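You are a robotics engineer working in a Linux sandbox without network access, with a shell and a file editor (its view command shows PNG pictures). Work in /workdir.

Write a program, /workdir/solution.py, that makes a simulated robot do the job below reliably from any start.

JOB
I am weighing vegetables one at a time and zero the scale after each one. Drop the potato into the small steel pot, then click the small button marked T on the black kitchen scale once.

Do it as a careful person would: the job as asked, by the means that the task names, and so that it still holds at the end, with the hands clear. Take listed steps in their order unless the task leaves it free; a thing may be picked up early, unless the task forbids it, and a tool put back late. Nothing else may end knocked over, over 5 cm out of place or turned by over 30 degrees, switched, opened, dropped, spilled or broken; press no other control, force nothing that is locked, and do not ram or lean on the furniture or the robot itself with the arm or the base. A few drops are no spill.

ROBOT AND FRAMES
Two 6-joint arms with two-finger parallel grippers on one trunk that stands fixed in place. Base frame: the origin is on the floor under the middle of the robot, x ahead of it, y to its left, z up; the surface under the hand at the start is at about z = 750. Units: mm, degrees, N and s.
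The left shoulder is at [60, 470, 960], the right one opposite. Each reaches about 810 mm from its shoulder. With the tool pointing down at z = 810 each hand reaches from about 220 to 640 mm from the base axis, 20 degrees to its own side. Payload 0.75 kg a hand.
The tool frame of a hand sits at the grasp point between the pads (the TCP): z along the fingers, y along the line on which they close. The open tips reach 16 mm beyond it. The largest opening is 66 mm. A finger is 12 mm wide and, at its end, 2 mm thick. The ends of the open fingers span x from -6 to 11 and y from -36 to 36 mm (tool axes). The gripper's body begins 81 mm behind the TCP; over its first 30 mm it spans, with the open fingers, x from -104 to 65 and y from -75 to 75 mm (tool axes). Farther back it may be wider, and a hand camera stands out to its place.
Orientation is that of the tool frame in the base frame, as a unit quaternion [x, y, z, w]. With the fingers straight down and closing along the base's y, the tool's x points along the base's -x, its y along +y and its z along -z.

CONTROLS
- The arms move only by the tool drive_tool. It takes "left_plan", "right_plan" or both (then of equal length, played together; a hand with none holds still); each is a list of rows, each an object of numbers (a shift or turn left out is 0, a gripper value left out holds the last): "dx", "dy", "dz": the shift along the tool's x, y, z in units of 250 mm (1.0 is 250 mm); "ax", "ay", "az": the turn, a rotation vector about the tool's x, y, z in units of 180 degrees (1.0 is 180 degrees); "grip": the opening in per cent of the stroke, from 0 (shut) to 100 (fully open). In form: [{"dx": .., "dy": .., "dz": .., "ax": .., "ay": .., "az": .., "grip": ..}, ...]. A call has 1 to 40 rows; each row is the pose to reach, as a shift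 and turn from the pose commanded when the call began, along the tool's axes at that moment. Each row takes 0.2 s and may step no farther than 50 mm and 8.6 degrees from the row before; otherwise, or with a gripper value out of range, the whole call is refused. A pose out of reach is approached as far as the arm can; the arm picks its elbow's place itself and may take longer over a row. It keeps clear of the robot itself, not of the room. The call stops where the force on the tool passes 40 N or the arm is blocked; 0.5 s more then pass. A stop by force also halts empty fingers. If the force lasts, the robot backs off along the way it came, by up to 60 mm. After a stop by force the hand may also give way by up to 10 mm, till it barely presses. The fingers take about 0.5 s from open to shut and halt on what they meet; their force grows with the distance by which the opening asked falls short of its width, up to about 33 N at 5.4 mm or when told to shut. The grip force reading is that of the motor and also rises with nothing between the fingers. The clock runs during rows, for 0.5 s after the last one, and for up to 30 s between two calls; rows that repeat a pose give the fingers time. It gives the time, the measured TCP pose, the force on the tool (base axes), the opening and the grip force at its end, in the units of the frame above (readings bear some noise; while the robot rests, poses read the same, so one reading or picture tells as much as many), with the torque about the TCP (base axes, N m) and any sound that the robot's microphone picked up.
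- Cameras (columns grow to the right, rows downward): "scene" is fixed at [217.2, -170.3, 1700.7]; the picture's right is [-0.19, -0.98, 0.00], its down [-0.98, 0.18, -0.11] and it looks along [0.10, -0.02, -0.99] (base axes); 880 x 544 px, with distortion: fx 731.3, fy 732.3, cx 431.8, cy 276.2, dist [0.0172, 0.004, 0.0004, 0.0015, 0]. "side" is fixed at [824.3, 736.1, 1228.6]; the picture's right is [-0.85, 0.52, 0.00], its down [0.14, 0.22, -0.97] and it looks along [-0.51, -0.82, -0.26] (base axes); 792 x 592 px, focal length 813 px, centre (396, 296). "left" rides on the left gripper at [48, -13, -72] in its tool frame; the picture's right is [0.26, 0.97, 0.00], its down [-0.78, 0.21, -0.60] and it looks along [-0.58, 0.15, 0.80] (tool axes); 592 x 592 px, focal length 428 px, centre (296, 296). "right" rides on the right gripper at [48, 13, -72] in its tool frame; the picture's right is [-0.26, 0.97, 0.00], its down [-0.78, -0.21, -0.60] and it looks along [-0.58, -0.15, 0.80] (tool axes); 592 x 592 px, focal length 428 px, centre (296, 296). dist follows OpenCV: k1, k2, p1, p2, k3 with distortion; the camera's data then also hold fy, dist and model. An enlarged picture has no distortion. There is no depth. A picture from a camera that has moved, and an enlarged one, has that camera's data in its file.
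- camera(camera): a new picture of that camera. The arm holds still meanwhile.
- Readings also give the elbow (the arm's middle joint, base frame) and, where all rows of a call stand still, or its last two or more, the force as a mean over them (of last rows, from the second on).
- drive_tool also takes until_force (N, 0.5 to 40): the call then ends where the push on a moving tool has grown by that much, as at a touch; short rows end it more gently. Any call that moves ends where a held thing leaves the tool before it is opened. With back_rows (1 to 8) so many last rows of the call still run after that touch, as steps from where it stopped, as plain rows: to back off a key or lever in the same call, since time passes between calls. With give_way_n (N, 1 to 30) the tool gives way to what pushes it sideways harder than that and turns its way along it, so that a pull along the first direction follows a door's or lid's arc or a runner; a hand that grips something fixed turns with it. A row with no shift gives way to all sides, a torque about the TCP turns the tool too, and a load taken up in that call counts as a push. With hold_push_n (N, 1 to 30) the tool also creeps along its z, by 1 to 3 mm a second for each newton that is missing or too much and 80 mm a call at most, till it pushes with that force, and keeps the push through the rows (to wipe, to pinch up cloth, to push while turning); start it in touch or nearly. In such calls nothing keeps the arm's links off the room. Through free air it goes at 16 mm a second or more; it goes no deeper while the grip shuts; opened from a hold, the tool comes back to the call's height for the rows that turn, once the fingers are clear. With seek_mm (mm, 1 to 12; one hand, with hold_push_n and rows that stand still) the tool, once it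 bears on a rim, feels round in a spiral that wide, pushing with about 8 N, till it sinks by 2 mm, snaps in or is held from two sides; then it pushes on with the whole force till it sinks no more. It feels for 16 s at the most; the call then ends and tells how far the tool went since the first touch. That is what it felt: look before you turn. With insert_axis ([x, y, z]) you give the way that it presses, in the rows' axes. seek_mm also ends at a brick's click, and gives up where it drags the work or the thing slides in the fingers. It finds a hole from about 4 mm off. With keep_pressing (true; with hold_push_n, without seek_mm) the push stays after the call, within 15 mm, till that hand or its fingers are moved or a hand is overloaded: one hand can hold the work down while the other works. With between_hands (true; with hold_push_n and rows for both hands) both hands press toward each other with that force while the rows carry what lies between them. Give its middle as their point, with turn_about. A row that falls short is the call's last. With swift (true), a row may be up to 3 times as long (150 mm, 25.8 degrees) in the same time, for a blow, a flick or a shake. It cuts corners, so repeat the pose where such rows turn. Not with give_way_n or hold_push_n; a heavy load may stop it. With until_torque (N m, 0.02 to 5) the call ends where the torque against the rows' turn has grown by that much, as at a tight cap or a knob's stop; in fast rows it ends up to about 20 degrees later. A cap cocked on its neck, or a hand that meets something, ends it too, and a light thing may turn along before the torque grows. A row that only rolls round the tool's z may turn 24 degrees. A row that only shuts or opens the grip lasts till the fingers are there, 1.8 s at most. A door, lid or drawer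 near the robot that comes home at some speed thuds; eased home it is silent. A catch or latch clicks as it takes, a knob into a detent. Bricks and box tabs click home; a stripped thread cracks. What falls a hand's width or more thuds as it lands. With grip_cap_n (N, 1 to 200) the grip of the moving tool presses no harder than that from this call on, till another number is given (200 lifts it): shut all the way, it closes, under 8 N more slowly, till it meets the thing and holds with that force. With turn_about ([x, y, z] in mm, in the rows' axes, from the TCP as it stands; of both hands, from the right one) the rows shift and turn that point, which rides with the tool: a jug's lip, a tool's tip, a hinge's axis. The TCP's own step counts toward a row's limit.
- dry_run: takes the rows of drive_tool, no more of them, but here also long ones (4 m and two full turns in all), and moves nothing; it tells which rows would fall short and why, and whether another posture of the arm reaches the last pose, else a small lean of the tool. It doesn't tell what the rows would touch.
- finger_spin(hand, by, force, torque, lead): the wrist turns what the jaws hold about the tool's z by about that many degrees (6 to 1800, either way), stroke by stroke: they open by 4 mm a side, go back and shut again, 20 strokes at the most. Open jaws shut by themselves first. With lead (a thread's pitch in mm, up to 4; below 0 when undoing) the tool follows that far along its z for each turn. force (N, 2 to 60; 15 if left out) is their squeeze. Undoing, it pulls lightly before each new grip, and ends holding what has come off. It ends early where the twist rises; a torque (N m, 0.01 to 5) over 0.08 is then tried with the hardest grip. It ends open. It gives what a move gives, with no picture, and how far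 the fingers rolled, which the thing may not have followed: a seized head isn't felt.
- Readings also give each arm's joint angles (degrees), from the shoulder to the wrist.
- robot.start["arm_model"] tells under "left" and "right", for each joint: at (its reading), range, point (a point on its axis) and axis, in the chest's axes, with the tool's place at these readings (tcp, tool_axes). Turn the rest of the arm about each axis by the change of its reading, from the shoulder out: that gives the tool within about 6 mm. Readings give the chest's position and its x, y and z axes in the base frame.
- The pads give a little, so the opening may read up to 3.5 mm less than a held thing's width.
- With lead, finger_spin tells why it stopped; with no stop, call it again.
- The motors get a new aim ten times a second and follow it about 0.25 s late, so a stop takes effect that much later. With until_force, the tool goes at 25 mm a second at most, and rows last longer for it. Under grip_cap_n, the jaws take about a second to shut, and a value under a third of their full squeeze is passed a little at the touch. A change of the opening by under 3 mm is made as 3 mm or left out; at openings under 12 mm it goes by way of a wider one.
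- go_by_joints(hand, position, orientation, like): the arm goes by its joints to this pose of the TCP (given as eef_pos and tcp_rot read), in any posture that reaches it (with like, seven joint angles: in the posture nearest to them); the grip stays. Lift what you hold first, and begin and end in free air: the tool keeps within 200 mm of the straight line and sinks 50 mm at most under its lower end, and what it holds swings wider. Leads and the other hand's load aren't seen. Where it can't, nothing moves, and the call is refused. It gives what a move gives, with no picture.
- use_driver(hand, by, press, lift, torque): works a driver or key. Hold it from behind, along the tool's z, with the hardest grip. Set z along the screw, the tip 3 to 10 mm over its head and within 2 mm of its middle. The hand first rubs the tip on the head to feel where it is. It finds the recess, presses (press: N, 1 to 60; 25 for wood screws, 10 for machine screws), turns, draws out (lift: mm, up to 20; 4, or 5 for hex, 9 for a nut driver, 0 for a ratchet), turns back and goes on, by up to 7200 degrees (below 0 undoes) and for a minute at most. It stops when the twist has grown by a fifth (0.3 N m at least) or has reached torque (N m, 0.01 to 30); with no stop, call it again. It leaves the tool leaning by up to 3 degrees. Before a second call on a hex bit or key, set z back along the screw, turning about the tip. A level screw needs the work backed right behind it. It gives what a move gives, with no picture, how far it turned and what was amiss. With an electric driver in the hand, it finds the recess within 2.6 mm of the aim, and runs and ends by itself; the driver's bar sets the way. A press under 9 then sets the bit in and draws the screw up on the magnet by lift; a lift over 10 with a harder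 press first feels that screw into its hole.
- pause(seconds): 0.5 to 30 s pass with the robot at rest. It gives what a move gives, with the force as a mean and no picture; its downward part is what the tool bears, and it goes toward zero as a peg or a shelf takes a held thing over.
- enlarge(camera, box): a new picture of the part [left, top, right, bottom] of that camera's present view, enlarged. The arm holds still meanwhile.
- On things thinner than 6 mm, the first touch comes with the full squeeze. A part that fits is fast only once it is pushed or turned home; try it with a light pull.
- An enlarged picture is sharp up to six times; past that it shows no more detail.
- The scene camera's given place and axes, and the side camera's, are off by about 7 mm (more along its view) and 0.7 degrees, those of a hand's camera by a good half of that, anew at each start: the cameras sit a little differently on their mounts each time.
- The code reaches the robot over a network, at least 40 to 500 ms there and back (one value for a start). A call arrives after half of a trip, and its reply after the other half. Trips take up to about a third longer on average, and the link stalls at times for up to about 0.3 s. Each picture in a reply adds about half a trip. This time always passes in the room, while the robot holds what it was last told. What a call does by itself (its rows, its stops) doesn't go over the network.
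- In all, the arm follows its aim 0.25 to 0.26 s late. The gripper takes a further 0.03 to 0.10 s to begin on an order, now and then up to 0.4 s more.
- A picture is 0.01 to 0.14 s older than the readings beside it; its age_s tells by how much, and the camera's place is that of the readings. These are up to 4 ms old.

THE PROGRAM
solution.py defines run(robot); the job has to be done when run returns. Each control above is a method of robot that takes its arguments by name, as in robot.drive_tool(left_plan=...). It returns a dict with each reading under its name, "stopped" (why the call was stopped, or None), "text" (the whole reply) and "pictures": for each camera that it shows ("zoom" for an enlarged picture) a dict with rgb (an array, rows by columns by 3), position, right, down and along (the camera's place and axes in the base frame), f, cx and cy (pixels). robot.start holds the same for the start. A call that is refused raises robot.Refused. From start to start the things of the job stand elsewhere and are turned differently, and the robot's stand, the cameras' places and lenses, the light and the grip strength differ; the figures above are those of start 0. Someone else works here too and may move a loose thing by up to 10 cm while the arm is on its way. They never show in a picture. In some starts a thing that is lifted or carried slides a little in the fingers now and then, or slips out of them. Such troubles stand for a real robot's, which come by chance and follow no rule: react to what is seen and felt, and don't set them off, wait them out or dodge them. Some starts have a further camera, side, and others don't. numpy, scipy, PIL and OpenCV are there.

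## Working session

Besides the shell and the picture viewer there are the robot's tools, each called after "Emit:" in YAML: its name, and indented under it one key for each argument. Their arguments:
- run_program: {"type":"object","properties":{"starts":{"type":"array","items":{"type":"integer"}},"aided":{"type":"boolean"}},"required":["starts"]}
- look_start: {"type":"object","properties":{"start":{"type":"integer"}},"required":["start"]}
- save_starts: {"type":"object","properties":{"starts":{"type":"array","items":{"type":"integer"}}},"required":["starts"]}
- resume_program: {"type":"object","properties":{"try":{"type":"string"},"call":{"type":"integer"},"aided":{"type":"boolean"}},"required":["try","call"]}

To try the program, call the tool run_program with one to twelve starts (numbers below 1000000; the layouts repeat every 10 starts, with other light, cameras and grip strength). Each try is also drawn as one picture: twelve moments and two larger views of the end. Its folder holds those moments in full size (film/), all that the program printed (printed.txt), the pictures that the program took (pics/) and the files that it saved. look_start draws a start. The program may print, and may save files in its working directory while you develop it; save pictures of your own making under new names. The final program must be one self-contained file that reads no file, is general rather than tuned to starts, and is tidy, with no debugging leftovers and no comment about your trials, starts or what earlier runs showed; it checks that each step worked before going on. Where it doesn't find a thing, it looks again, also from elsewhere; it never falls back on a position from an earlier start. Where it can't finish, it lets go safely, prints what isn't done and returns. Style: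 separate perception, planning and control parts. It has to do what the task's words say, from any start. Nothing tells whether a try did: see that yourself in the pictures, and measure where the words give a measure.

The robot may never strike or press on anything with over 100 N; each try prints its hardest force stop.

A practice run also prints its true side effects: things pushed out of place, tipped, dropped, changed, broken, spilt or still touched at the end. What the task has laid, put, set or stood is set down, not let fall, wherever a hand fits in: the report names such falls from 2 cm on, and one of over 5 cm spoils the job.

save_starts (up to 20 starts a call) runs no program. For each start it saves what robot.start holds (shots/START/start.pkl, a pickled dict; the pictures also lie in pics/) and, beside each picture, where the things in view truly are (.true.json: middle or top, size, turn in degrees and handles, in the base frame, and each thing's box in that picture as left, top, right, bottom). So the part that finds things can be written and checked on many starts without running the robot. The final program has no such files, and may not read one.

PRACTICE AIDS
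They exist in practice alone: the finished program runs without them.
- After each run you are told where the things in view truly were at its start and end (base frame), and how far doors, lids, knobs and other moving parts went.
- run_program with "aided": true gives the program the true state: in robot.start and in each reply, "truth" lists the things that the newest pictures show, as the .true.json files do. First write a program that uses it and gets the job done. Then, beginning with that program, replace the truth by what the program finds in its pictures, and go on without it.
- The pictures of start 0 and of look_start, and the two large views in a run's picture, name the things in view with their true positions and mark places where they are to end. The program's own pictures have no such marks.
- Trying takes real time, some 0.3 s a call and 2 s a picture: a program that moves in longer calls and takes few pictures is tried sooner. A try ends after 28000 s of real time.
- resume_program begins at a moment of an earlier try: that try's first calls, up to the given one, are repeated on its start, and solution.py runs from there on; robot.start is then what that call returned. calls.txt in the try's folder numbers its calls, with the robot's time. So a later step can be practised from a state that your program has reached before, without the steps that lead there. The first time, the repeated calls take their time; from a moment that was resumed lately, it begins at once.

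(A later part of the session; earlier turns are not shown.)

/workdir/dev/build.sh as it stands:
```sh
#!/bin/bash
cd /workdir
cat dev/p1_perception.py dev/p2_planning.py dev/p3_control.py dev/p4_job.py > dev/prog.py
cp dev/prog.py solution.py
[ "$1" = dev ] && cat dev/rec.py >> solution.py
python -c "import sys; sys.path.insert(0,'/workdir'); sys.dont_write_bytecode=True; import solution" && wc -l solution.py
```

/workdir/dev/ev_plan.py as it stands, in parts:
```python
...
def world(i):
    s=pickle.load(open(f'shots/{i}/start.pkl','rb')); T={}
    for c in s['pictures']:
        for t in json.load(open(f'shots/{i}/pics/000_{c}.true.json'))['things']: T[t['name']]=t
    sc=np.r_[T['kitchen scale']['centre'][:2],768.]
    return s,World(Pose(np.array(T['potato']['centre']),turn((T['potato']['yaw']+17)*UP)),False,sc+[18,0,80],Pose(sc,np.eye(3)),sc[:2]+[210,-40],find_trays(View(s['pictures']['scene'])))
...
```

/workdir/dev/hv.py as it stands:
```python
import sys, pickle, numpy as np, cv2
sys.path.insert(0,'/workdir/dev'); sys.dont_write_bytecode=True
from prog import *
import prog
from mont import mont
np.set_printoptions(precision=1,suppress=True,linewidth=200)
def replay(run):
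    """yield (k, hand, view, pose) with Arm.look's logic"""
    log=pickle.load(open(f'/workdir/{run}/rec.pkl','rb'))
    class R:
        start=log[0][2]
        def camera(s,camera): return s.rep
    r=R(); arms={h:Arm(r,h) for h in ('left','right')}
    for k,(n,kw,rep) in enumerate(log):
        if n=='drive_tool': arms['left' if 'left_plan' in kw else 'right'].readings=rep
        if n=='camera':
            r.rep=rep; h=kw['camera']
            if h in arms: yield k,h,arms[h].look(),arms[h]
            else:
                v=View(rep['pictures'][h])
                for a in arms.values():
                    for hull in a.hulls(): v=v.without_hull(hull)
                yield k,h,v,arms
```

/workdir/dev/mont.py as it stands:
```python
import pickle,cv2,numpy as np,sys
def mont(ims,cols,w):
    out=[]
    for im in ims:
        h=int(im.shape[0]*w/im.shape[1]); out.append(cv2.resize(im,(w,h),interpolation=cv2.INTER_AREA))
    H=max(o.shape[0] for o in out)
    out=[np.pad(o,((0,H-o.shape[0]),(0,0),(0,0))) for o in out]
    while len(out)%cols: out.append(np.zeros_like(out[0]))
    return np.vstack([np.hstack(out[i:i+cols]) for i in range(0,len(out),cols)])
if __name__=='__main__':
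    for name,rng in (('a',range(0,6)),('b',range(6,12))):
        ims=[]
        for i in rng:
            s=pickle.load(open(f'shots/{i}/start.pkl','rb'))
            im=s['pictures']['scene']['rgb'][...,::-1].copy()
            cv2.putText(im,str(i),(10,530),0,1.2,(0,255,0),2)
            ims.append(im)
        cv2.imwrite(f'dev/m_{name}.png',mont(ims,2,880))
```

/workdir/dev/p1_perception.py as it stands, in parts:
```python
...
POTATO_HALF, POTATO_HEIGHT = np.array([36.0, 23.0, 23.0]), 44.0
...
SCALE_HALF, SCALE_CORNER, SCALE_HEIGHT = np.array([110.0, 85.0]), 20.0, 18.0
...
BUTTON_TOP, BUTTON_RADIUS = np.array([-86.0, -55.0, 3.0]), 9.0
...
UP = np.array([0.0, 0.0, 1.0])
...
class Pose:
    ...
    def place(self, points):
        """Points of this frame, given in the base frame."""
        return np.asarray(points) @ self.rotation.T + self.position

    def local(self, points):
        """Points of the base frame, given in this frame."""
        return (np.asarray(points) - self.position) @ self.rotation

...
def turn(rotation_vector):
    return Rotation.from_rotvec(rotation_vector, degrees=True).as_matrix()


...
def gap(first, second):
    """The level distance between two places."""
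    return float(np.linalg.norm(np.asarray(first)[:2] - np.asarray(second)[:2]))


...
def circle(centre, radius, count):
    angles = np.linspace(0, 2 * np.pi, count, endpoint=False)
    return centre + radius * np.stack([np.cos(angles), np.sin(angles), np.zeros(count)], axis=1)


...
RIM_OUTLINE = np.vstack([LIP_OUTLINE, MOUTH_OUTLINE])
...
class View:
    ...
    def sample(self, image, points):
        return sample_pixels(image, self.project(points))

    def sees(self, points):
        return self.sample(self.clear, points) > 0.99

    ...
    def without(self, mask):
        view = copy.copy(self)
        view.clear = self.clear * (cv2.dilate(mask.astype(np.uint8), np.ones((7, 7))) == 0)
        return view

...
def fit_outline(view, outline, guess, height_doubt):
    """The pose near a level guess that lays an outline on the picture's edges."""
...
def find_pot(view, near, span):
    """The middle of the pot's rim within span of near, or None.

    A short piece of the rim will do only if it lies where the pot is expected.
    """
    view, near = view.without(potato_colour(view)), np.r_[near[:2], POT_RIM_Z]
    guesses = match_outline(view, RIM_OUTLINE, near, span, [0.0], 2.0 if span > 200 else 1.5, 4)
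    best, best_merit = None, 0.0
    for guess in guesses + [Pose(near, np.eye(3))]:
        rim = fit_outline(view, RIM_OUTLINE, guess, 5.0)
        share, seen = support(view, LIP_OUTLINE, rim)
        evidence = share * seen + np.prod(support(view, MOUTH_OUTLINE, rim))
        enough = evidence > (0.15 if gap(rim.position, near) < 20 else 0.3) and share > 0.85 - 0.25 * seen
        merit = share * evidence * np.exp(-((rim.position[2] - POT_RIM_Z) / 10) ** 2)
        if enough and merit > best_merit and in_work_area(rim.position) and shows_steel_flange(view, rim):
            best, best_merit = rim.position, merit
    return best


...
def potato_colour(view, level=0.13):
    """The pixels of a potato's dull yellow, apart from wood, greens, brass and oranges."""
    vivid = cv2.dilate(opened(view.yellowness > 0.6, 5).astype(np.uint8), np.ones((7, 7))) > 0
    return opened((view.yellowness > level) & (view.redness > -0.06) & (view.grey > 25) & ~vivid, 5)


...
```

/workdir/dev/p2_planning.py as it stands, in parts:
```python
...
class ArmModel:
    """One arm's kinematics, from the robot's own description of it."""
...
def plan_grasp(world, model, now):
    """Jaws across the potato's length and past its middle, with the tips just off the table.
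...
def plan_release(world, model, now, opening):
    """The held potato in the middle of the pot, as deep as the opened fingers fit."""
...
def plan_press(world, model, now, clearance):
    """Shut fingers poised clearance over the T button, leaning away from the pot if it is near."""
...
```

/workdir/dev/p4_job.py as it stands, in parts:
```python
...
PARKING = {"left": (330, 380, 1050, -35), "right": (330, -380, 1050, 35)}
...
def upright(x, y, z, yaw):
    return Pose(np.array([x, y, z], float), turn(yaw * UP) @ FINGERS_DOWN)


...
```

Emit:
run_program:
  starts: [5,41,42,43,44,45,46,47,48,49,50,51]

```text
start 5: the program ran to its end; ended at 137 s after 67 calls; force stops 0; side effects: none; picture: runs/010_start5/film.png
truly, at the start (base frame, mm): potato middle [568.0, -3.0, 772.0], turned 173.0 degrees; small steel pot middle [488.0, -160.0, 808.0], turned -90.0 degrees; kitchen scale tare button middle [384.0, -215.0, 769.0], slid to -0.0 (shut 0.0, open 2.0); spice mill crank middle [616.0, -200.0, 909.0], turned to 0.0 degrees (shut 0.0, open 360.0); kitchen scale middle [470.0, -160.0, 759.0], turned -90.0 degrees; steel plate middle [580.0, -440.0, 762.0], turned 102.0 degrees; steel bowl middle [630.0, -490.0, 773.0], turned 157.0 degrees; box spice mill middle [680.0, -200.0, 816.0], turned 180.0 degrees
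truly, at the end (base frame, mm): potato middle [487.0, -161.0, 794.0], turned 86.0 degrees; small steel pot middle [488.0, -160.0, 808.0], turned -90.0 degrees; kitchen scale tare button middle [384.0, -215.0, 769.0], slid to -0.0 (shut 0.0, open 2.0); spice mill crank middle [616.0, -200.0, 909.0], turned to 0.0 degrees (shut 0.0, open 360.0); kitchen scale middle [470.0, -160.0, 759.0], turned -90.0 degrees; steel plate middle [580.0, -440.0, 762.0], turned 102.0 degrees; steel bowl middle [630.0, -490.0, 773.0], turned 157.0 degrees
truly, parts that move: kitchen scale tare button slides from 0 (shut) to 2 (open) mm: -0 at the start, -0 to -0 on the way, -0 at the end; spice mill crank turns from 0 (shut) to 360 (open) degrees: 0 at the start, 0 to 0 on the way, 0 at the end; spice mill drawer slides from 0 (shut) to 70 (open) mm: 0 at the start, 0 to 0 on the way, 0 at the end
Looking again: the potato is off its expected place.
Done: the potato is in the pot and the T button was clicked once.

start 41: the program ran to its end; ended at 74 s after 44 calls; force stops 0; side effects: none; picture: runs/010_start41/film.png
truly, at the start (base frame, mm): potato middle [278.0, 43.0, 772.0], turned 5.0 degrees; small steel pot middle [388.0, -110.0, 808.0], turned -90.0 degrees; kitchen scale tare button middle [284.0, -165.0, 769.0], slid to -0.0 (shut 0.0, open 2.0); spice mill crank middle [516.0, -150.0, 909.0], turned to 0.0 degrees (shut 0.0, open 360.0); kitchen scale middle [370.0, -110.0, 759.0], turned -90.0 degrees; box spice mill middle [580.0, -150.0, 816.0], turned 180.0 degrees; steel plate middle [480.0, -390.0, 762.0], turned 102.0 degrees; spice mill drawer middle [580.0, -128.0, 774.0], slid to 0.0 (shut 0.0, open 70.0); steel bowl middle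 [530.0, -440.0, 773.0], turned 157.0 degrees; jar lid middle [740.0, -210.0, 811.0], turned -99.0 degrees
truly, at the end (base frame, mm): potato middle [387.0, -108.0, 794.0], turned 26.0 degrees; small steel pot middle [388.0, -110.0, 808.0], turned -90.0 degrees; kitchen scale tare button middle [284.0, -165.0, 769.0], slid to -0.0 (shut 0.0, open 2.0); spice mill crank middle [516.0, -150.0, 909.0], turned to 0.0 degrees (shut 0.0, open 360.0); steel plate middle [480.0, -390.0, 762.0], turned 102.0 degrees; steel bowl middle [530.0, -440.0, 773.0], turned 157.0 degrees; kitchen scale middle [370.0, -110.0, 759.0], turned -90.0 degrees; box spice mill middle [580.0, -150.0, 816.0], turned 180.0 degrees; spice mill drawer middle [580.0, -128.0, 774.0], slid to 0.0 (shut 0.0, open 70.0)
truly, parts that move: kitchen scale tare button slides from 0 (shut) to 2 (open) mm: -0 at the start, -0 to -0 on the way, -0 at the end; spice mill crank turns from 0 (shut) to 360 (open) degrees: 0 at the start, 0 to 0 on the way, 0 at the end; spice mill drawer slides from 0 (shut) to 70 (open) mm: 0 at the start, 0 to 0 on the way, 0 at the end
Looking again: the potato is off its expected place.
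Done: the potato is in the pot and the T button was clicked once.

start 42: the program ran to its end; ended at 155 s after 86 calls; force stops 0; side effects: none; picture: runs/010_start42/film.png
truly, at the start (base frame, mm): potato middle [467.0, 41.0, 772.0], turned 88.0 degrees; small steel pot middle [388.0, -110.0, 808.0], turned -90.0 degrees; kitchen scale tare button middle [284.0, -165.0, 769.0], slid to -0.0 (shut 0.0, open 2.0); spice mill crank middle [516.0, -150.0, 909.0], turned to 0.0 degrees (shut 0.0, open 360.0); kitchen scale middle [370.0, -110.0, 759.0], turned -90.0 degrees; box spice mill middle [580.0, -150.0, 816.0], turned 180.0 degrees; spice mill drawer middle [580.0, -128.0, 774.0], slid to 0.0 (shut 0.0, open 70.0); steel plate middle [480.0, -390.0, 762.0], turned 102.0 degrees; steel bowl middle [530.0, -440.0, 773.0], turned 157.0 degrees; jar lid middle [740.0, -210.0, 811.0], turned -99.0 degrees
truly, at the end (base frame, mm): potato middle [390.0, -112.0, 794.0], turned 90.0 degrees; small steel pot middle [388.0, -110.0, 808.0], turned -90.0 degrees; kitchen scale tare button middle [284.0, -165.0, 769.0], slid to -0.0 (shut 0.0, open 2.0); steel plate middle [480.0, -390.0, 762.0], turned 102.0 degrees; spice mill crank middle [516.0, -150.0, 909.0], turned to 0.0 degrees (shut 0.0, open 360.0); steel bowl middle [530.0, -440.0, 773.0], turned 157.0 degrees; kitchen scale middle [370.0, -110.0, 759.0], turned -90.0 degrees; box spice mill middle [580.0, -150.0, 816.0], turned 180.0 degrees
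truly, parts that move: kitchen scale tare button slides from 0 (shut) to 2 (open) mm: -0 at the start, -0 to -0 on the way, -0 at the end; spice mill crank turns from 0 (shut) to 360 (open) degrees: 0 at the start, 0 to 0 on the way, 0 at the end; spice mill drawer slides from 0 (shut) to 70 (open) mm: 0 at the start, 0 to 0 on the way, 0 at the end
Looking again: the potato is off its expected place.
Looking again: the potato is off its expected place.
Done: the potato is in the pot and the T button was clicked once.

start 43: the program ran to its end; ended at 79 s after 43 calls; force stops 0; side effects: none; picture: runs/010_start43/film.png
truly, at the start (base frame, mm): potato middle [378.0, 33.0, 772.0], turned 15.0 degrees; small steel pot middle [388.0, -110.0, 808.0], turned -90.0 degrees; kitchen scale tare button middle [284.0, -165.0, 769.0], slid to -0.0 (shut 0.0, open 2.0); spice mill crank middle [516.0, -150.0, 909.0], turned to 0.0 degrees (shut 0.0, open 360.0); kitchen scale middle [370.0, -110.0, 759.0], turned -90.0 degrees; steel plate middle [480.0, -390.0, 762.0], turned 102.0 degrees; steel bowl middle [530.0, -440.0, 773.0], turned 157.0 degrees; box spice mill middle [580.0, -150.0, 816.0], turned 180.0 degrees; spice mill drawer middle [580.0, -128.0, 774.0], slid to 0.0 (shut 0.0, open 70.0)
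truly, at the end (base frame, mm): potato middle [396.0, -132.0, 795.0], turned 22.0 degrees; small steel pot middle [388.0, -110.0, 808.0], turned -90.0 degrees; kitchen scale tare button middle [284.0, -165.0, 769.0], slid to -0.0 (shut 0.0, open 2.0); spice mill crank middle [516.0, -150.0, 909.0], turned to 0.0 degrees (shut 0.0, open 360.0); steel plate middle [480.0, -390.0, 762.0], turned 102.0 degrees; steel bowl middle [530.0, -440.0, 773.0], turned 157.0 degrees; kitchen scale middle [370.0, -110.0, 759.0], turned -90.0 degrees; box spice mill middle [580.0, -150.0, 816.0], turned 180.0 degrees; spice mill drawer middle [580.0, -128.0, 774.0], slid to 0.0 (shut 0.0, open 70.0)
truly, parts that move: kitchen scale tare button slides from 0 (shut) to 2 (open) mm: -0 at the start, -0 to -0 on the way, -0 at the end; spice mill crank turns from 0 (shut) to 360 (open) degrees: 0 at the start, 0 to 0 on the way, 0 at the end; spice mill drawer slides from 0 (shut) to 70 (open) mm: 0 at the start, 0 to 0 on the way, 0 at the end
Looking again: the potato is off its expected place.
Done: the potato is in the pot and the T button was clicked once.

start 44: the program ran to its end; ended at 141 s after 78 calls; force stops 0; side effects: none; picture: runs/010_start44/film.png
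truly, at the start (base frame, mm): potato middle [369.0, 92.0, 772.0], turned -73.0 degrees; small steel pot middle [438.0, -60.0, 808.0], turned -90.0 degrees; kitchen scale tare button middle [334.0, -115.0, 769.0], slid to -0.0 (shut 0.0, open 2.0); spice mill crank middle [566.0, -100.0, 909.0], turned to 0.0 degrees (shut 0.0, open 360.0); kitchen scale middle [420.0, -60.0, 759.0], turned -90.0 degrees; steel plate middle [530.0, -340.0, 762.0], turned 102.0 degrees; box spice mill middle [630.0, -100.0, 816.0], turned 180.0 degrees; spice mill drawer middle [630.0, -78.0, 774.0], slid to 0.0 (shut 0.0, open 70.0)
truly, at the end (base frame, mm): potato middle [465.0, -57.0, 795.0], turned -70.0 degrees; small steel pot middle [438.0, -60.0, 808.0], turned -90.0 degrees; kitchen scale tare button middle [334.0, -115.0, 769.0], slid to -0.0 (shut 0.0, open 2.0); steel plate middle [530.0, -340.0, 762.0], turned 102.0 degrees; steel bowl middle [580.0, -390.0, 773.0], turned 157.0 degrees; spice mill crank middle [566.0, -100.0, 909.0], turned to 0.0 degrees (shut 0.0, open 360.0); kitchen scale middle [420.0, -60.0, 759.0], turned -90.0 degrees
truly, parts that move: kitchen scale tare button slides from 0 (shut) to 2 (open) mm: -0 at the start, -0 to -0 on the way, -0 at the end; spice mill crank turns from 0 (shut) to 360 (open) degrees: 0 at the start, 0 to 0 on the way, 0 at the end; spice mill drawer slides from 0 (shut) to 70 (open) mm: 0 at the start, 0 to 0 on the way, 0 at the end
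Looking again: the potato is off its expected place.
Looking again: the potato is off its expected place.
Done: the potato is in the pot and the T button was clicked once.

start 45: the program ran to its end; ended at 133 s after 75 calls; force stops 0; side effects: none; picture: runs/010_start45/film.png
truly, at the start (base frame, mm): potato middle [568.0, -3.0, 772.0], turned 173.0 degrees; small steel pot middle [488.0, -160.0, 808.0], turned -90.0 degrees; kitchen scale tare button middle [384.0, -215.0, 769.0], slid to -0.0 (shut 0.0, open 2.0); spice mill crank middle [616.0, -200.0, 909.0], turned to 0.0 degrees (shut 0.0, open 360.0); kitchen scale middle [470.0, -160.0, 759.0], turned -90.0 degrees
truly, at the end (base frame, mm): potato middle [487.0, -162.0, 794.0], turned 93.0 degrees; small steel pot middle [488.0, -160.0, 808.0], turned -90.0 degrees; kitchen scale tare button middle [384.0, -215.0, 769.0], slid to -0.0 (shut 0.0, open 2.0); spice mill crank middle [616.0, -200.0, 909.0], turned to 0.0 degrees (shut 0.0, open 360.0); kitchen scale middle [470.0, -160.0, 759.0], turned -90.0 degrees; steel plate middle [580.0, -440.0, 762.0], turned 102.0 degrees; steel bowl middle [630.0, -490.0, 773.0], turned 157.0 degrees
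truly, parts that move: kitchen scale tare button slides from 0 (shut) to 2 (open) mm: -0 at the start, -0 to -0 on the way, -0 at the end; spice mill crank turns from 0 (shut) to 360 (open) degrees: 0 at the start, 0 to 0 on the way, 0 at the end; spice mill drawer slides from 0 (shut) to 70 (open) mm: 0 at the start, 0 to 0 on the way, 0 at the end
Looking again: the potato is off its expected place.
Done: the potato is in the pot and the T button was clicked once.

start 46: the program ran to its end; ended at 77 s after 48 calls; force stops 0; side effects: none; picture: runs/010_start46/film.png
truly, at the start (base frame, mm): potato middle [341.0, 42.0, 772.0], turned -93.0 degrees; small steel pot middle [438.0, -110.0, 808.0], turned -90.0 degrees; kitchen scale tare button middle [334.0, -165.0, 769.0], slid to -0.0 (shut 0.0, open 2.0); spice mill crank middle [566.0, -150.0, 909.0], turned to 0.0 degrees (shut 0.0, open 360.0); kitchen scale middle [420.0, -110.0, 759.0], turned -90.0 degrees; box spice mill middle [630.0, -150.0, 816.0], turned 180.0 degrees; spice mill drawer middle [630.0, -128.0, 774.0], slid to 0.0 (shut 0.0, open 70.0); steel plate middle [530.0, -390.0, 762.0], turned 102.0 degrees
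truly, at the end (base frame, mm): potato middle [440.0, -114.0, 794.0], turned -96.0 degrees; small steel pot middle [438.0, -110.0, 808.0], turned -90.0 degrees; kitchen scale tare button middle [334.0, -165.0, 769.0], slid to -0.0 (shut 0.0, open 2.0); steel plate middle [530.0, -390.0, 762.0], turned 102.0 degrees; spice mill crank middle [566.0, -150.0, 909.0], turned to 0.0 degrees (shut 0.0, open 360.0); steel bowl middle [580.0, -440.0, 773.0], turned 157.0 degrees; kitchen scale middle [420.0, -110.0, 759.0], turned -90.0 degrees
truly, parts that move: kitchen scale tare button slides from 0 (shut) to 2 (open) mm: -0 at the start, -0 to -0 on the way, -0 at the end; spice mill crank turns from 0 (shut) to 360 (open) degrees: 0 at the start, 0 to 0 on the way, 0 at the end; spice mill drawer slides from 0 (shut) to 70 (open) mm: 0 at the start, 0 to 0 on the way, 0 at the end
Looking again: the potato is off its expected place.
Done: the potato is in the pot and the T button was clicked once.

start 47: the program ran to its end; ended at 114 s after 71 calls; force stops 0; side effects: none; picture: runs/010_start47/film.png
truly, at the start (base frame, mm): potato middle [488.0, 56.0, 772.0], turned 8.0 degrees; small steel pot middle [438.0, -110.0, 808.0], turned -90.0 degrees; kitchen scale tare button middle [334.0, -165.0, 769.0], slid to -0.0 (shut 0.0, open 2.0); spice mill crank middle [566.0, -150.0, 909.0], turned to 0.0 degrees (shut 0.0, open 360.0); kitchen scale middle [420.0, -110.0, 759.0], turned -90.0 degrees; spice mill drawer middle [630.0, -128.0, 774.0], slid to 0.0 (shut 0.0, open 70.0); box spice mill middle [630.0, -150.0, 816.0], turned 180.0 degrees
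truly, at the end (base frame, mm): potato middle [441.0, -114.0, 794.0], turned 117.0 degrees; small steel pot middle [438.0, -110.0, 808.0], turned -90.0 degrees; kitchen scale tare button middle [334.0, -165.0, 769.0], slid to -0.0 (shut 0.0, open 2.0); steel plate middle [530.0, -390.0, 762.0], turned 102.0 degrees; spice mill crank middle [566.0, -150.0, 909.0], turned to 0.0 degrees (shut 0.0, open 360.0); steel bowl middle [580.0, -440.0, 773.0], turned 157.0 degrees; kitchen scale middle [420.0, -110.0, 759.0], turned -90.0 degrees
truly, parts that move: kitchen scale tare button slides from 0 (shut) to 2 (open) mm: -0 at the start, -0 to -0 on the way, -0 at the end; spice mill crank turns from 0 (shut) to 360 (open) degrees: 0 at the start, 0 to 0 on the way, 0 at the end; spice mill drawer slides from 0 (shut) to 70 (open) mm: 0 at the start, 0 to 0 on the way, 0 at the end
Done: the potato is in the pot and the T button was clicked once.

start 48: the program ran to its end; ended at 126 s after 53 calls; force stops 0; side effects: none; picture: runs/010_start48/film.png
truly, at the start (base frame, mm): potato middle [433.0, -23.0, 772.0], turned 12.0 degrees; small steel pot middle [438.0, -160.0, 808.0], turned -90.0 degrees; kitchen scale tare button middle [334.0, -215.0, 769.0], slid to -0.0 (shut 0.0, open 2.0); spice mill crank middle [566.0, -200.0, 909.0], turned to 0.0 degrees (shut 0.0, open 360.0); kitchen scale middle [420.0, -160.0, 759.0], turned -90.0 degrees; box spice mill middle [630.0, -200.0, 816.0], turned 180.0 degrees; steel plate middle [530.0, -440.0, 762.0], turned 102.0 degrees
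truly, at the end (base frame, mm): potato middle [438.0, -172.0, 795.0], turned 8.0 degrees; small steel pot middle [438.0, -160.0, 808.0], turned -90.0 degrees; kitchen scale tare button middle [334.0, -215.0, 769.0], slid to -0.0 (shut 0.0, open 2.0); spice mill crank middle [566.0, -200.0, 909.0], turned to 0.0 degrees (shut 0.0, open 360.0); steel plate middle [530.0, -440.0, 762.0], turned 102.0 degrees; kitchen scale middle [420.0, -160.0, 759.0], turned -90.0 degrees; steel bowl middle [580.0, -490.0, 773.0], turned 157.0 degrees; box spice mill middle [630.0, -200.0, 816.0], turned 180.0 degrees
truly, parts that move: kitchen scale tare button slides from 0 (shut) to 2 (open) mm: -0 at the start, -0 to -0 on the way, -0 at the end; spice mill crank turns from 0 (shut) to 360 (open) degrees: 0 at the start, 0 to 0 on the way, 0 at the end; spice mill drawer slides from 0 (shut) to 70 (open) mm: 0 at the start, 0 to 0 on the way, 0 at the end
Looking again: the potato is off its expected place.
Done: the potato is in the pot and the T button was clicked once.

start 49: the program ran to its end; ended at 72 s after 46 calls; force stops 0; side effects: none; picture: runs/010_start49/film.png
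truly, at the start (base frame, mm): potato middle [298.0, 37.0, 772.0], turned -68.0 degrees; small steel pot middle [438.0, -110.0, 808.0], turned -90.0 degrees; kitchen scale tare button middle [334.0, -165.0, 769.0], slid to -0.0 (shut 0.0, open 2.0); kitchen scale middle [420.0, -110.0, 759.0], turned -90.0 degrees; spice mill crank middle [566.0, -150.0, 909.0], turned to 0.0 degrees (shut 0.0, open 360.0); box spice mill middle [630.0, -150.0, 816.0], turned 180.0 degrees; spice mill drawer middle [630.0, -128.0, 774.0], slid to 0.0 (shut 0.0, open 70.0)
truly, at the end (base frame, mm): potato middle [443.0, -113.0, 794.0], turned 20.0 degrees; small steel pot middle [438.0, -110.0, 808.0], turned -90.0 degrees; kitchen scale tare button middle [334.0, -165.0, 769.0], slid to -0.0 (shut 0.0, open 2.0); steel plate middle [530.0, -390.0, 762.0], turned 102.0 degrees; spice mill crank middle [566.0, -150.0, 909.0], turned to 0.0 degrees (shut 0.0, open 360.0); steel bowl middle [580.0, -440.0, 773.0], turned 157.0 degrees; kitchen scale middle [420.0, -110.0, 759.0], turned -90.0 degrees
truly, parts that move: kitchen scale tare button slides from 0 (shut) to 2 (open) mm: -0 at the start, -0 to -0 on the way, -0 at the end; spice mill crank turns from 0 (shut) to 360 (open) degrees: 0 at the start, 0 to 0 on the way, 0 at the end; spice mill drawer slides from 0 (shut) to 70 (open) mm: 0 at the start, 0 to 0 on the way, 0 at the end
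Looking again: the pot is not under the hand.
Done: the potato is in the pot and the T button was clicked once.

start 50: the program ran to its end; ended at 94 s after 49 calls; force stops 0; side effects: none; picture: runs/010_start50/film.png
truly, at the start (base frame, mm): potato middle [404.0, -23.0, 772.0], turned -170.0 degrees; small steel pot middle [438.0, -160.0, 808.0], turned -90.0 degrees; kitchen scale tare button middle [334.0, -215.0, 769.0], slid to -0.0 (shut 0.0, open 2.0); kitchen scale middle [420.0, -160.0, 759.0], turned -90.0 degrees; spice mill crank middle [566.0, -200.0, 909.0], turned to 0.0 degrees (shut 0.0, open 360.0)
truly, at the end (base frame, mm): potato middle [438.0, -174.0, 795.0], turned -149.0 degrees; small steel pot middle [438.0, -160.0, 808.0], turned -90.0 degrees; kitchen scale tare button middle [334.0, -215.0, 769.0], slid to -0.0 (shut 0.0, open 2.0); spice mill crank middle [566.0, -200.0, 909.0], turned to 0.0 degrees (shut 0.0, open 360.0); steel plate middle [530.0, -440.0, 762.0], turned 102.0 degrees; kitchen scale middle [420.0, -160.0, 759.0], turned -90.0 degrees; steel bowl middle [580.0, -490.0, 773.0], turned 157.0 degrees; box spice mill middle [630.0, -200.0, 816.0], turned 180.0 degrees
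truly, parts that move: kitchen scale tare button slides from 0 (shut) to 2 (open) mm: -0 at the start, -0 to -0 on the way, -0 at the end; spice mill crank turns from 0 (shut) to 360 (open) degrees: 0 at the start, 0 to 0 on the way, 0 at the end; spice mill drawer slides from 0 (shut) to 70 (open) mm: 0 at the start, 0 to 0 on the way, 0 at the end
Looking again: the potato is off its expected place.
Done: the potato is in the pot and the T button was clicked once.

start 51: the program ran to its end; ended at 71 s after 45 calls; force stops 0; side effects: none; picture: runs/010_start51/film.png
truly, at the start (base frame, mm): potato middle [278.0, 43.0, 772.0], turned 5.0 degrees; small steel pot middle [388.0, -110.0, 808.0], turned -90.0 degrees; kitchen scale tare button middle [284.0, -165.0, 769.0], slid to -0.0 (shut 0.0, open 2.0); spice mill crank middle [516.0, -150.0, 909.0], turned to 0.0 degrees (shut 0.0, open 360.0); kitchen scale middle [370.0, -110.0, 759.0], turned -90.0 degrees; box spice mill middle [580.0, -150.0, 816.0], turned 180.0 degrees; spice mill drawer middle [580.0, -128.0, 774.0], slid to 0.0 (shut 0.0, open 70.0); steel plate middle [480.0, -390.0, 762.0], turned 102.0 degrees
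truly, at the end (base frame, mm): potato middle [385.0, -109.0, 794.0], turned 12.0 degrees; small steel pot middle [388.0, -110.0, 808.0], turned -90.0 degrees; kitchen scale tare button middle [284.0, -165.0, 769.0], slid to -0.0 (shut 0.0, open 2.0); spice mill crank middle [516.0, -150.0, 909.0], turned to 0.0 degrees (shut 0.0, open 360.0); steel plate middle [480.0, -390.0, 762.0], turned 102.0 degrees; steel bowl middle [530.0, -440.0, 773.0], turned 157.0 degrees; kitchen scale middle [370.0, -110.0, 759.0], turned -90.0 degrees; box spice mill middle [580.0, -150.0, 816.0], turned 180.0 degrees; spice mill drawer middle [580.0, -128.0, 774.0], slid to 0.0 (shut 0.0, open 70.0)
truly, parts that move: kitchen scale tare button slides from 0 (shut) to 2 (open) mm: -0 at the start, -0 to -0 on the way, -0 at the end; spice mill crank turns from 0 (shut) to 360 (open) degrees: 0 at the start, 0 to 0 on the way, 0 at the end; spice mill drawer slides from 0 (shut) to 70 (open) mm: 0 at the start, 0 to 0 on the way, 0 at the end
Looking again: the potato is off its expected place.
Done: the potato is in the pot and the T button was clicked once.
```

```bash
cd /workdir; for d in runs/009_* runs/010_*; do echo "$d $(grep -c "heard=.*click" $d/log.txt) $(grep "heard=" $d/log.txt | grep -v heard=None | sed 's/.*heard=//; s/ stop.*//' | tr '\n' '|') $(grep display_reads $d/log.txt | sed 's/.*: //; s/ (.*//' | tr '\n' ' ')"; done; grep -v "plan_route\|camera_shift\|^    err" runs/010_start49/log.txt | cut -c1-130 | sed 's/F=.*open/open/; s/heard=None stop=None//' | grep -B12 -A22 "not under"
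```

```text
runs/009_start26 1 click| True 
runs/009_start29 1 click| True 
runs/009_start34 1 click| True 
runs/009_start35 1 click| True 
runs/009_start36 1 click| True 
runs/009_start37 1 click| True 
runs/009_start38 1 click| True 
runs/009_start39 1 click| True 
runs/009_start40 1 click| True 
runs/009_start5 1 click| True 
runs/010_start41 1 click| True 
runs/010_start42 1 click| True 
runs/010_start43 1 click| True 
runs/010_start44 1 click| True 
runs/010_start45 1 click| True 
runs/010_start46 1 click| True 
runs/010_start47 1 click| True 
runs/010_start48 1 click| True 
runs/010_start49 1 click| True 
runs/010_start5 1 click| True 
runs/010_start50 1 click| True 
runs/010_start51 1 click| True 
  [12] t=18.3 right rows=5 pos=[301.2, 34.9, 770.9] open=66.0 
  [13] t=19.5 right rows=3 pos=[304.7, 40.0, 776.4] open=66.0 
  [14] camera {'camera': 'right'}
    find_potato: [300.7  40.7 772.6] yaw 132.6 (0.0s)
    plan_grasp: [303.1  37.9 774.9] yaw -49 lean 5 roll 2 cost 0.1 (0.0s)
  [15] t=21.4 right rows=3 pos=[305.5, 40.7, 777.8] open=48.6 
  [16] t=24.4 right rows=12 pos=[292.0, 43.5, 923.6] open=48.6 
  [17] t=25.6 right rows=3 pos=[293.2, 45.9, 930.9] open=48.6 
    plan_release: [ 433.9 -114.8  835.9] yaw -64 lean 0 roll -0 cost 2.4 (0.6s)
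  [18] t=28.7 right rows=10 pos=[432.0, -114.2, 930.2] open=48.6 
  [19] camera {'camera': 'right'}
    find_pot: None (0.1s)
Looking again: the pot is not under the hand.
  [20] t=34.2 right rows=24 pos=[328.9, -382.6, 1053.2] open=48.6 
  [21] camera {'camera': 'scene'}
    find_pot: [ 436.5 -113.1  848. ] (0.1s)
    find_scale_case: [ 412.2 -113.8  767. ] yaw -0.2 (0.5s)
    find_mill: [ 629.2 -153.7] (0.0s)
    plan_release: [ 439.7 -110.9  828. ] yaw 35 lean 0 roll 0 cost 1.5 (0.2s)
  [22] t=38.6 right rows=14 pos=[441.5, -112.4, 929.7] open=48.6 
  [23] camera {'camera': 'right'}
    find_pot: [ 442.4 -112.9  847.7] (0.0s)
    plan_release: [ 445.5 -110.8  827.7] yaw 35 lean 0 roll 0 cost 1.5 (0.2s)
  [24] t=40.1 right rows=3 pos=[445.8, -108.8, 917.5] open=48.6 
  [25] camera {'camera': 'right'}
    find_pot: [ 441.6 -112.3  847.9] (0.0s)
    plan_release: [ 444.7 -110.1  827.9] yaw 35 lean 0 roll 0 cost 1.5 (0.0s)
  [26] t=42.8 right rows=10 pos=[446.0, -110.4, 828.1] open=48.6 
  [27] t=44.4 right rows=3 pos=[445.9, -110.6, 827.9] open=56.8 
  [28] t=46.8 right rows=9 pos=[444.6, -111.8, 929.7] open=56.8 
  [29] t=48.1 right rows=3 pos=[444.7, -111.6, 931.9] open=65.6 
  [30] camera {'camera': 'right'}
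    find_pot: [ 441.5 -112.3  847.3] (0.0s)
    shows_potato_in_pot: True (0.0s)
    plan_press: [ 329.  -166.1  798. ] yaw 41 lean 0 roll 0 cost 0.3 (0.1s)
```

View /workdir/runs/010_start48/film.png

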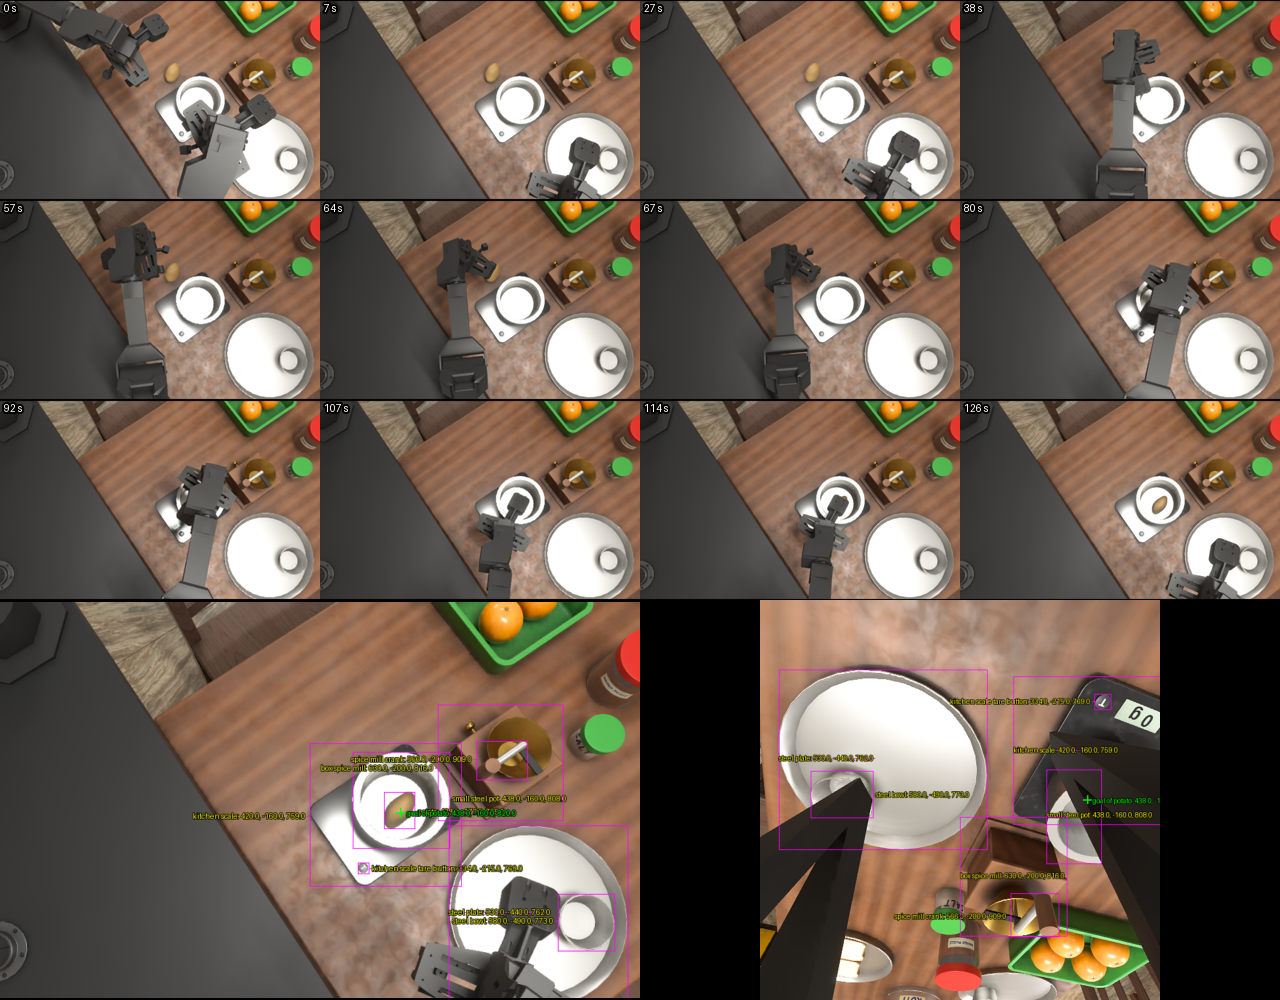

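```bash
cd /workdir; python dev/ev_pot.py "010_start49:19,23:(432,-112,848)"; cat > dev/t.py <<'EOF'
from hv import *
for k,h,view,arm in replay('runs/010_start49'):
    if k==19:
        v=view.without(potato_colour(view))
        p=fit_outline(v,RIM_OUTLINE,Pose(np.array([438,-112,848.]),np.eye(3)),5.0)
        fl=p.place(circle(0,70.5,48)); s=v.sees(fl)
        print(p.position,v.sample(v.redness,fl)[s]*100,v.sample(v.grey,fl)[s])
EOF
python dev/t.py
```

```text
010_start49 19 None
   [ 438.  -110.5  848. ] [ 441.4 -114.1  847.2] [-0.3 -0.  -0. ] 0.77 0.27 0.30 0.31
   [ 444. -121.  848.] [ 441.5 -114.2  847.2] [-0.3  0.  -0. ] 0.77 0.27 0.30 0.31
   [ 436.5 -100.   848. ] [ 441.3 -113.7  847. ] [-0.6 -0.1 -0.1] 0.77 0.27 0.30 0.31
   [435.  -89.5 848. ] [ 437.6 -105.7  849.2] [-0.  -0.3  0. ] 0.60 0.26 0.22 0.28
   [ 432. -112.  848.] [ 435.4 -120.2  845.1] [0.1 0.  0. ] 0.21 0.30 0.40 0.31
010_start49 23 [ 442.3 -113.   847.7]
   [ 441. -112.  848.] [ 442.2 -112.8  847.6] [-0.9 -0.5  0. ] 1.00 0.29 0.64 0.34
   [ 430.5 -121.   848. ] [ 442.3 -113.   847.7] [-0.7 -0.3 -0.1] 1.00 0.29 0.64 0.34
   [ 451.5 -112.   848. ] [ 442.2 -112.9  847.7] [-0.8 -0.4  0. ] 1.00 0.29 0.64 0.34
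   [ 423.  -131.5  848. ] [ 430.6 -133.3  846.5] [0.2 0.3 0. ] 0.28 0.26 0.33 0.38
   [ 432. -112.  848.] [ 442.3 -112.9  847.7] [-0.8 -0.3 -0.1] 1.00 0.29 0.64 0.34
[ 441.5 -114.1  847.2] [-0.   0.1 -0.  -0.  -0.2  0.  -0.1  0.1  0.4  0.9  0.4  0.6  0.4 -0.3 -0.1] [254.5 253.4 252.2 250.9 247.9 254.5 250.9 235.6 227.4 221.2 213.  212.4 220.8 237.3 251.4]
```

View /workdir/dev/v.png

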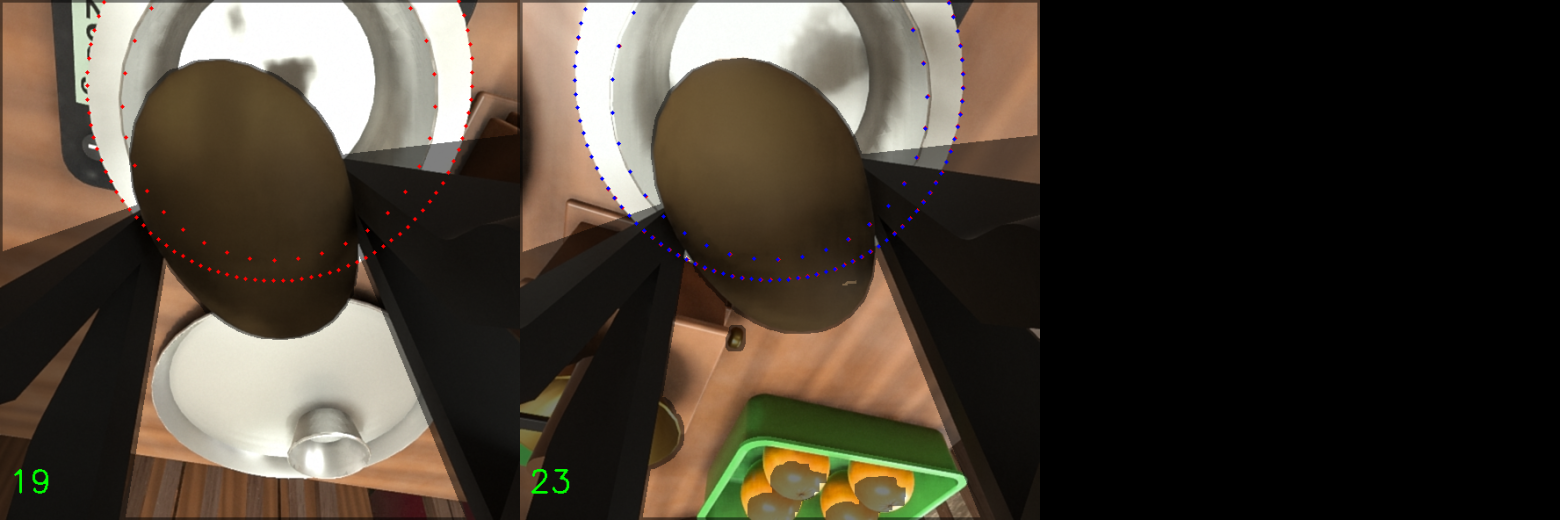

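```bash
cd /workdir; python - <<'EOF'
def sub(path, old, new):
    s=open(path).read(); assert s.count(old)==1,(path,old,s.count(old)); open(path,'w').write(s.replace(old,new))
P1='dev/p1_perception.py'
sub(P1,'''        enough = evidence > (0.15 if gap(rim.position, near) < 20 else 0.3) and share > 0.85 - 0.25 * seen
''','''        least_evidence, least_share = (0.15, 0.78) if gap(rim.position, near) < 20 else (0.3, 0.85)
        enough = evidence > least_evidence and share > least_share - 0.25 * seen
''')
EOF
dev/build.sh dev
cat > dev/ev_moved.py <<'EOF'
import sys; sys.path.insert(0,'dev'); sys.dont_write_bytecode=True
from ev_plan import *
what=sys.argv[1]; rng=np.random.default_rng(int(sys.argv[2])); N=int(sys.argv[3])
bad=tot=0
for i in range(10):
    s,w0=world(i); M={h:ArmModel(s,h) for h in PARKING}
    n=0
    while n<N:
        w=copy.deepcopy(w0); r=rng.uniform(25,100); a=rng.uniform(0,2*np.pi); d=r*np.array([np.cos(a),np.sin(a),0])
        if what=='potato':
            w.potato=Pose(w.potato.position+d,turn((w.potato.yaw+rng.uniform(-20,20))*UP))
            o=w.potato.place(circle(0,1,24)*POTATO_HALF)
            l=np.abs(w.scale.local(o)[:,:2])-SCALE_HALF
            if l.max(axis=1).min()<4 or (np.abs(o[:,:2]-w.mill)-70).max(axis=1).min()<5 or o[:,0].min()<195: continue
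            if w.trays is not None and cKDTree(w.trays).query(o[:,:2])[0].min()<5: continue
            res={h:plan_grasp(w,M[h],upright(*PARKING[h])) for h in M}
            ok=min(c for _,c in res.values())<np.inf; info=(w.potato.position[:2],round(w.potato.yaw),'scale gap %.0f'%l.max(axis=1).min(),'sh %.0f'%gap(M['left'].shoulder,w.potato.position))
        else:
            w.pot=w.pot+d; l=w.scale.local(w.pot)[:2]
            if (np.abs(l)>SCALE_HALF-20).any() or gap(w.pot,w.scale.place(BUTTON_TOP))<62 or w.pot[0]+78>w.mill[0]-65: continue
            p=plan_press(w,M['right'],upright(*PARKING['right']),12); q=plan_release(w,M['right'],upright(*PARKING['right']),56)
            g=min(plan_grasp(w,M[h],upright(*PARKING[h]))[1] for h in M)
            ok=p[0] is not None and q[0] is not None and g<np.inf; info=(l,'button gap %.0f'%gap(w.pot,w.scale.place(BUTTON_TOP)),'press %.1f release %.1f grasp %.1f'%(p[1],q[1],g))
        n+=1; tot+=1
        if not ok: bad+=1; print(i,*info,flush=True)
print(what,bad,'of',tot)
EOF
(OMP_NUM_THREADS=1 python dev/ev_moved.py potato 0 15 > /tmp/a.txt &  OMP_NUM_THREADS=1 python dev/ev_moved.py pot 0 15 > /tmp/b.txt; wait); cat /tmp/a.txt /tmp/b.txt
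```

```text
1432 solution.py
potato 0 of 150
0 [-5.8 59.8] button gap 140 press 0.2 release 1.4 grasp inf
0 [-11.6  61.1] button gap 138 press 0.4 release 1.4 grasp inf
1 [ -9.8 -15.4] button gap 86 press inf release 1.4 grasp 0.6
1 [ -4.3 -41.8] button gap 83 press inf release 1.9 grasp 0.6
1 [-25.6 -10.9] button gap 75 press inf release 1.4 grasp 0.6
2 [  0.3 -25.3] button gap 91 press inf release 1.4 grasp 1.3
2 [  0.9 -31.2] button gap 90 press inf release 1.9 grasp 1.3
3 [-21.   -6.4] button gap 81 press inf release 1.4 grasp 1.3
3 [-71.1  15.7] button gap 72 press inf release 1.4 grasp 1.5
3 [-10.1 -15.2] button gap 86 press inf release 1.4 grasp 1.0
4 [-66.5  10. ] button gap 68 press inf release 1.4 grasp 1.2
4 [-74.5  14. ] button gap 70 press inf release 1.4 grasp 1.5
5 [-49.    6.5] button gap 72 press inf release 1.4 grasp 9.6
5 [-21.  -14.8] button gap 76 press inf release 1.4 grasp 8.0
5 [-20.8 -19.6] button gap 74 press inf release 1.4 grasp 6.7
7 [-24.2 -36.9] button gap 64 press inf release 1.4 grasp 1.3
8 [41.7 61.9] button gap 173 press 0.3 release 1.4 grasp inf
8 [-28.1 -24.2] button gap 66 press inf release 1.4 grasp 1.1
9 [-24.1 -21.3] button gap 70 press inf release 1.4 grasp 0.7
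9 [-60.4   7.7] button gap 68 press inf release 1.4 grasp 0.7
9 [-39.3  -4.4] button gap 69 press inf release 1.4 grasp 0.7
pot 21 of 150
```

```bash
cd /workdir; ls runs/003_start5; cat runs/003_start5/printed.txt | cut -c1-170 | sed 's/heard=None stop=None//' | grep -v "plan_route\|camera_shift\|^    err" | head -70
```

```text
calls.txt
film
film.png
log.pkl
pics
printed.txt
solution.py
move left t 3.1 err [ 2.6  1.  -1.6] [-0.6  0.2  0.1] F [11.8, -4.6, 4.0] open 65.9 0.1 stop None []
move right t 4.8 err [ 1.9  1.5 -0.6] [-0.2  0.8  0.2] F [13.4, 5.5, 6.6] open 65.9 0.1 stop None []
look right t 8.1 err [-2.2 -4.6  3.2] [ 0.  -1.  -0.1] F [-10.9, -14.0, -8.3] open 65.9 0.0 stop None []
look_tilt right t 10.3 err [ 1.6  3.1 -9.7] [-1.   1.  -0.2] F [11.1, 14.4, 2.1] open 65.9 0.1 stop None []
look45 right t 13.2 err [-2.3 -1.9  5.4] [ 1.  -0.3  0.2] F [-8.8, -4.6, -8.1] open 65.9 0.0 stop None []
look90 right t 16.2 err [0.6 1.1 2.9] [ 0.4 -0.4 -0.2] F [-17.5, -8.0, -8.3] open 65.9 0.0 stop None []
look-45 right t 21.8 err [ 1.5 -2.3 -0.2] [-0.4 -0.2  0.3] F [-14.5, -18.7, -9.0] open 65.9 0.0 stop None []
pot right t 25.5 err [-1.8  1.9  0.3] [-0.1  0.1 -0.5] F [-22.5, -16.2, -6.1] open 65.9 0.0 stop None []
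b1 right t 28.1 err [  4.1  -2.5 -13.2] [-0.6  1.3  0.3] F [16.0, 10.5, -0.8] open 65.9 0.0 stop None []
b2 right t 30.1 err [ 1.3  3.1 16.3] [ 1.3 -1.8 -0.2] F [3.5, 1.3, 6.5] open 65.9 0.0 stop None []
b3 right t 32.0 err [10.5 12.3 45.9] [ 3.8 -4.2  0.2] F [3.8, 2.7, 1.3] open 65.9 0.1 stop stopped in row 3 (right hand): the force on the tool passed its limit at 44 N (
move right t 34.5 err [ -3.5  -0.6 -11.3] [-1.5  1.7  0.1] F [-0.8, -1.0, -10.1] open 65.9 0.0 stop None []
```

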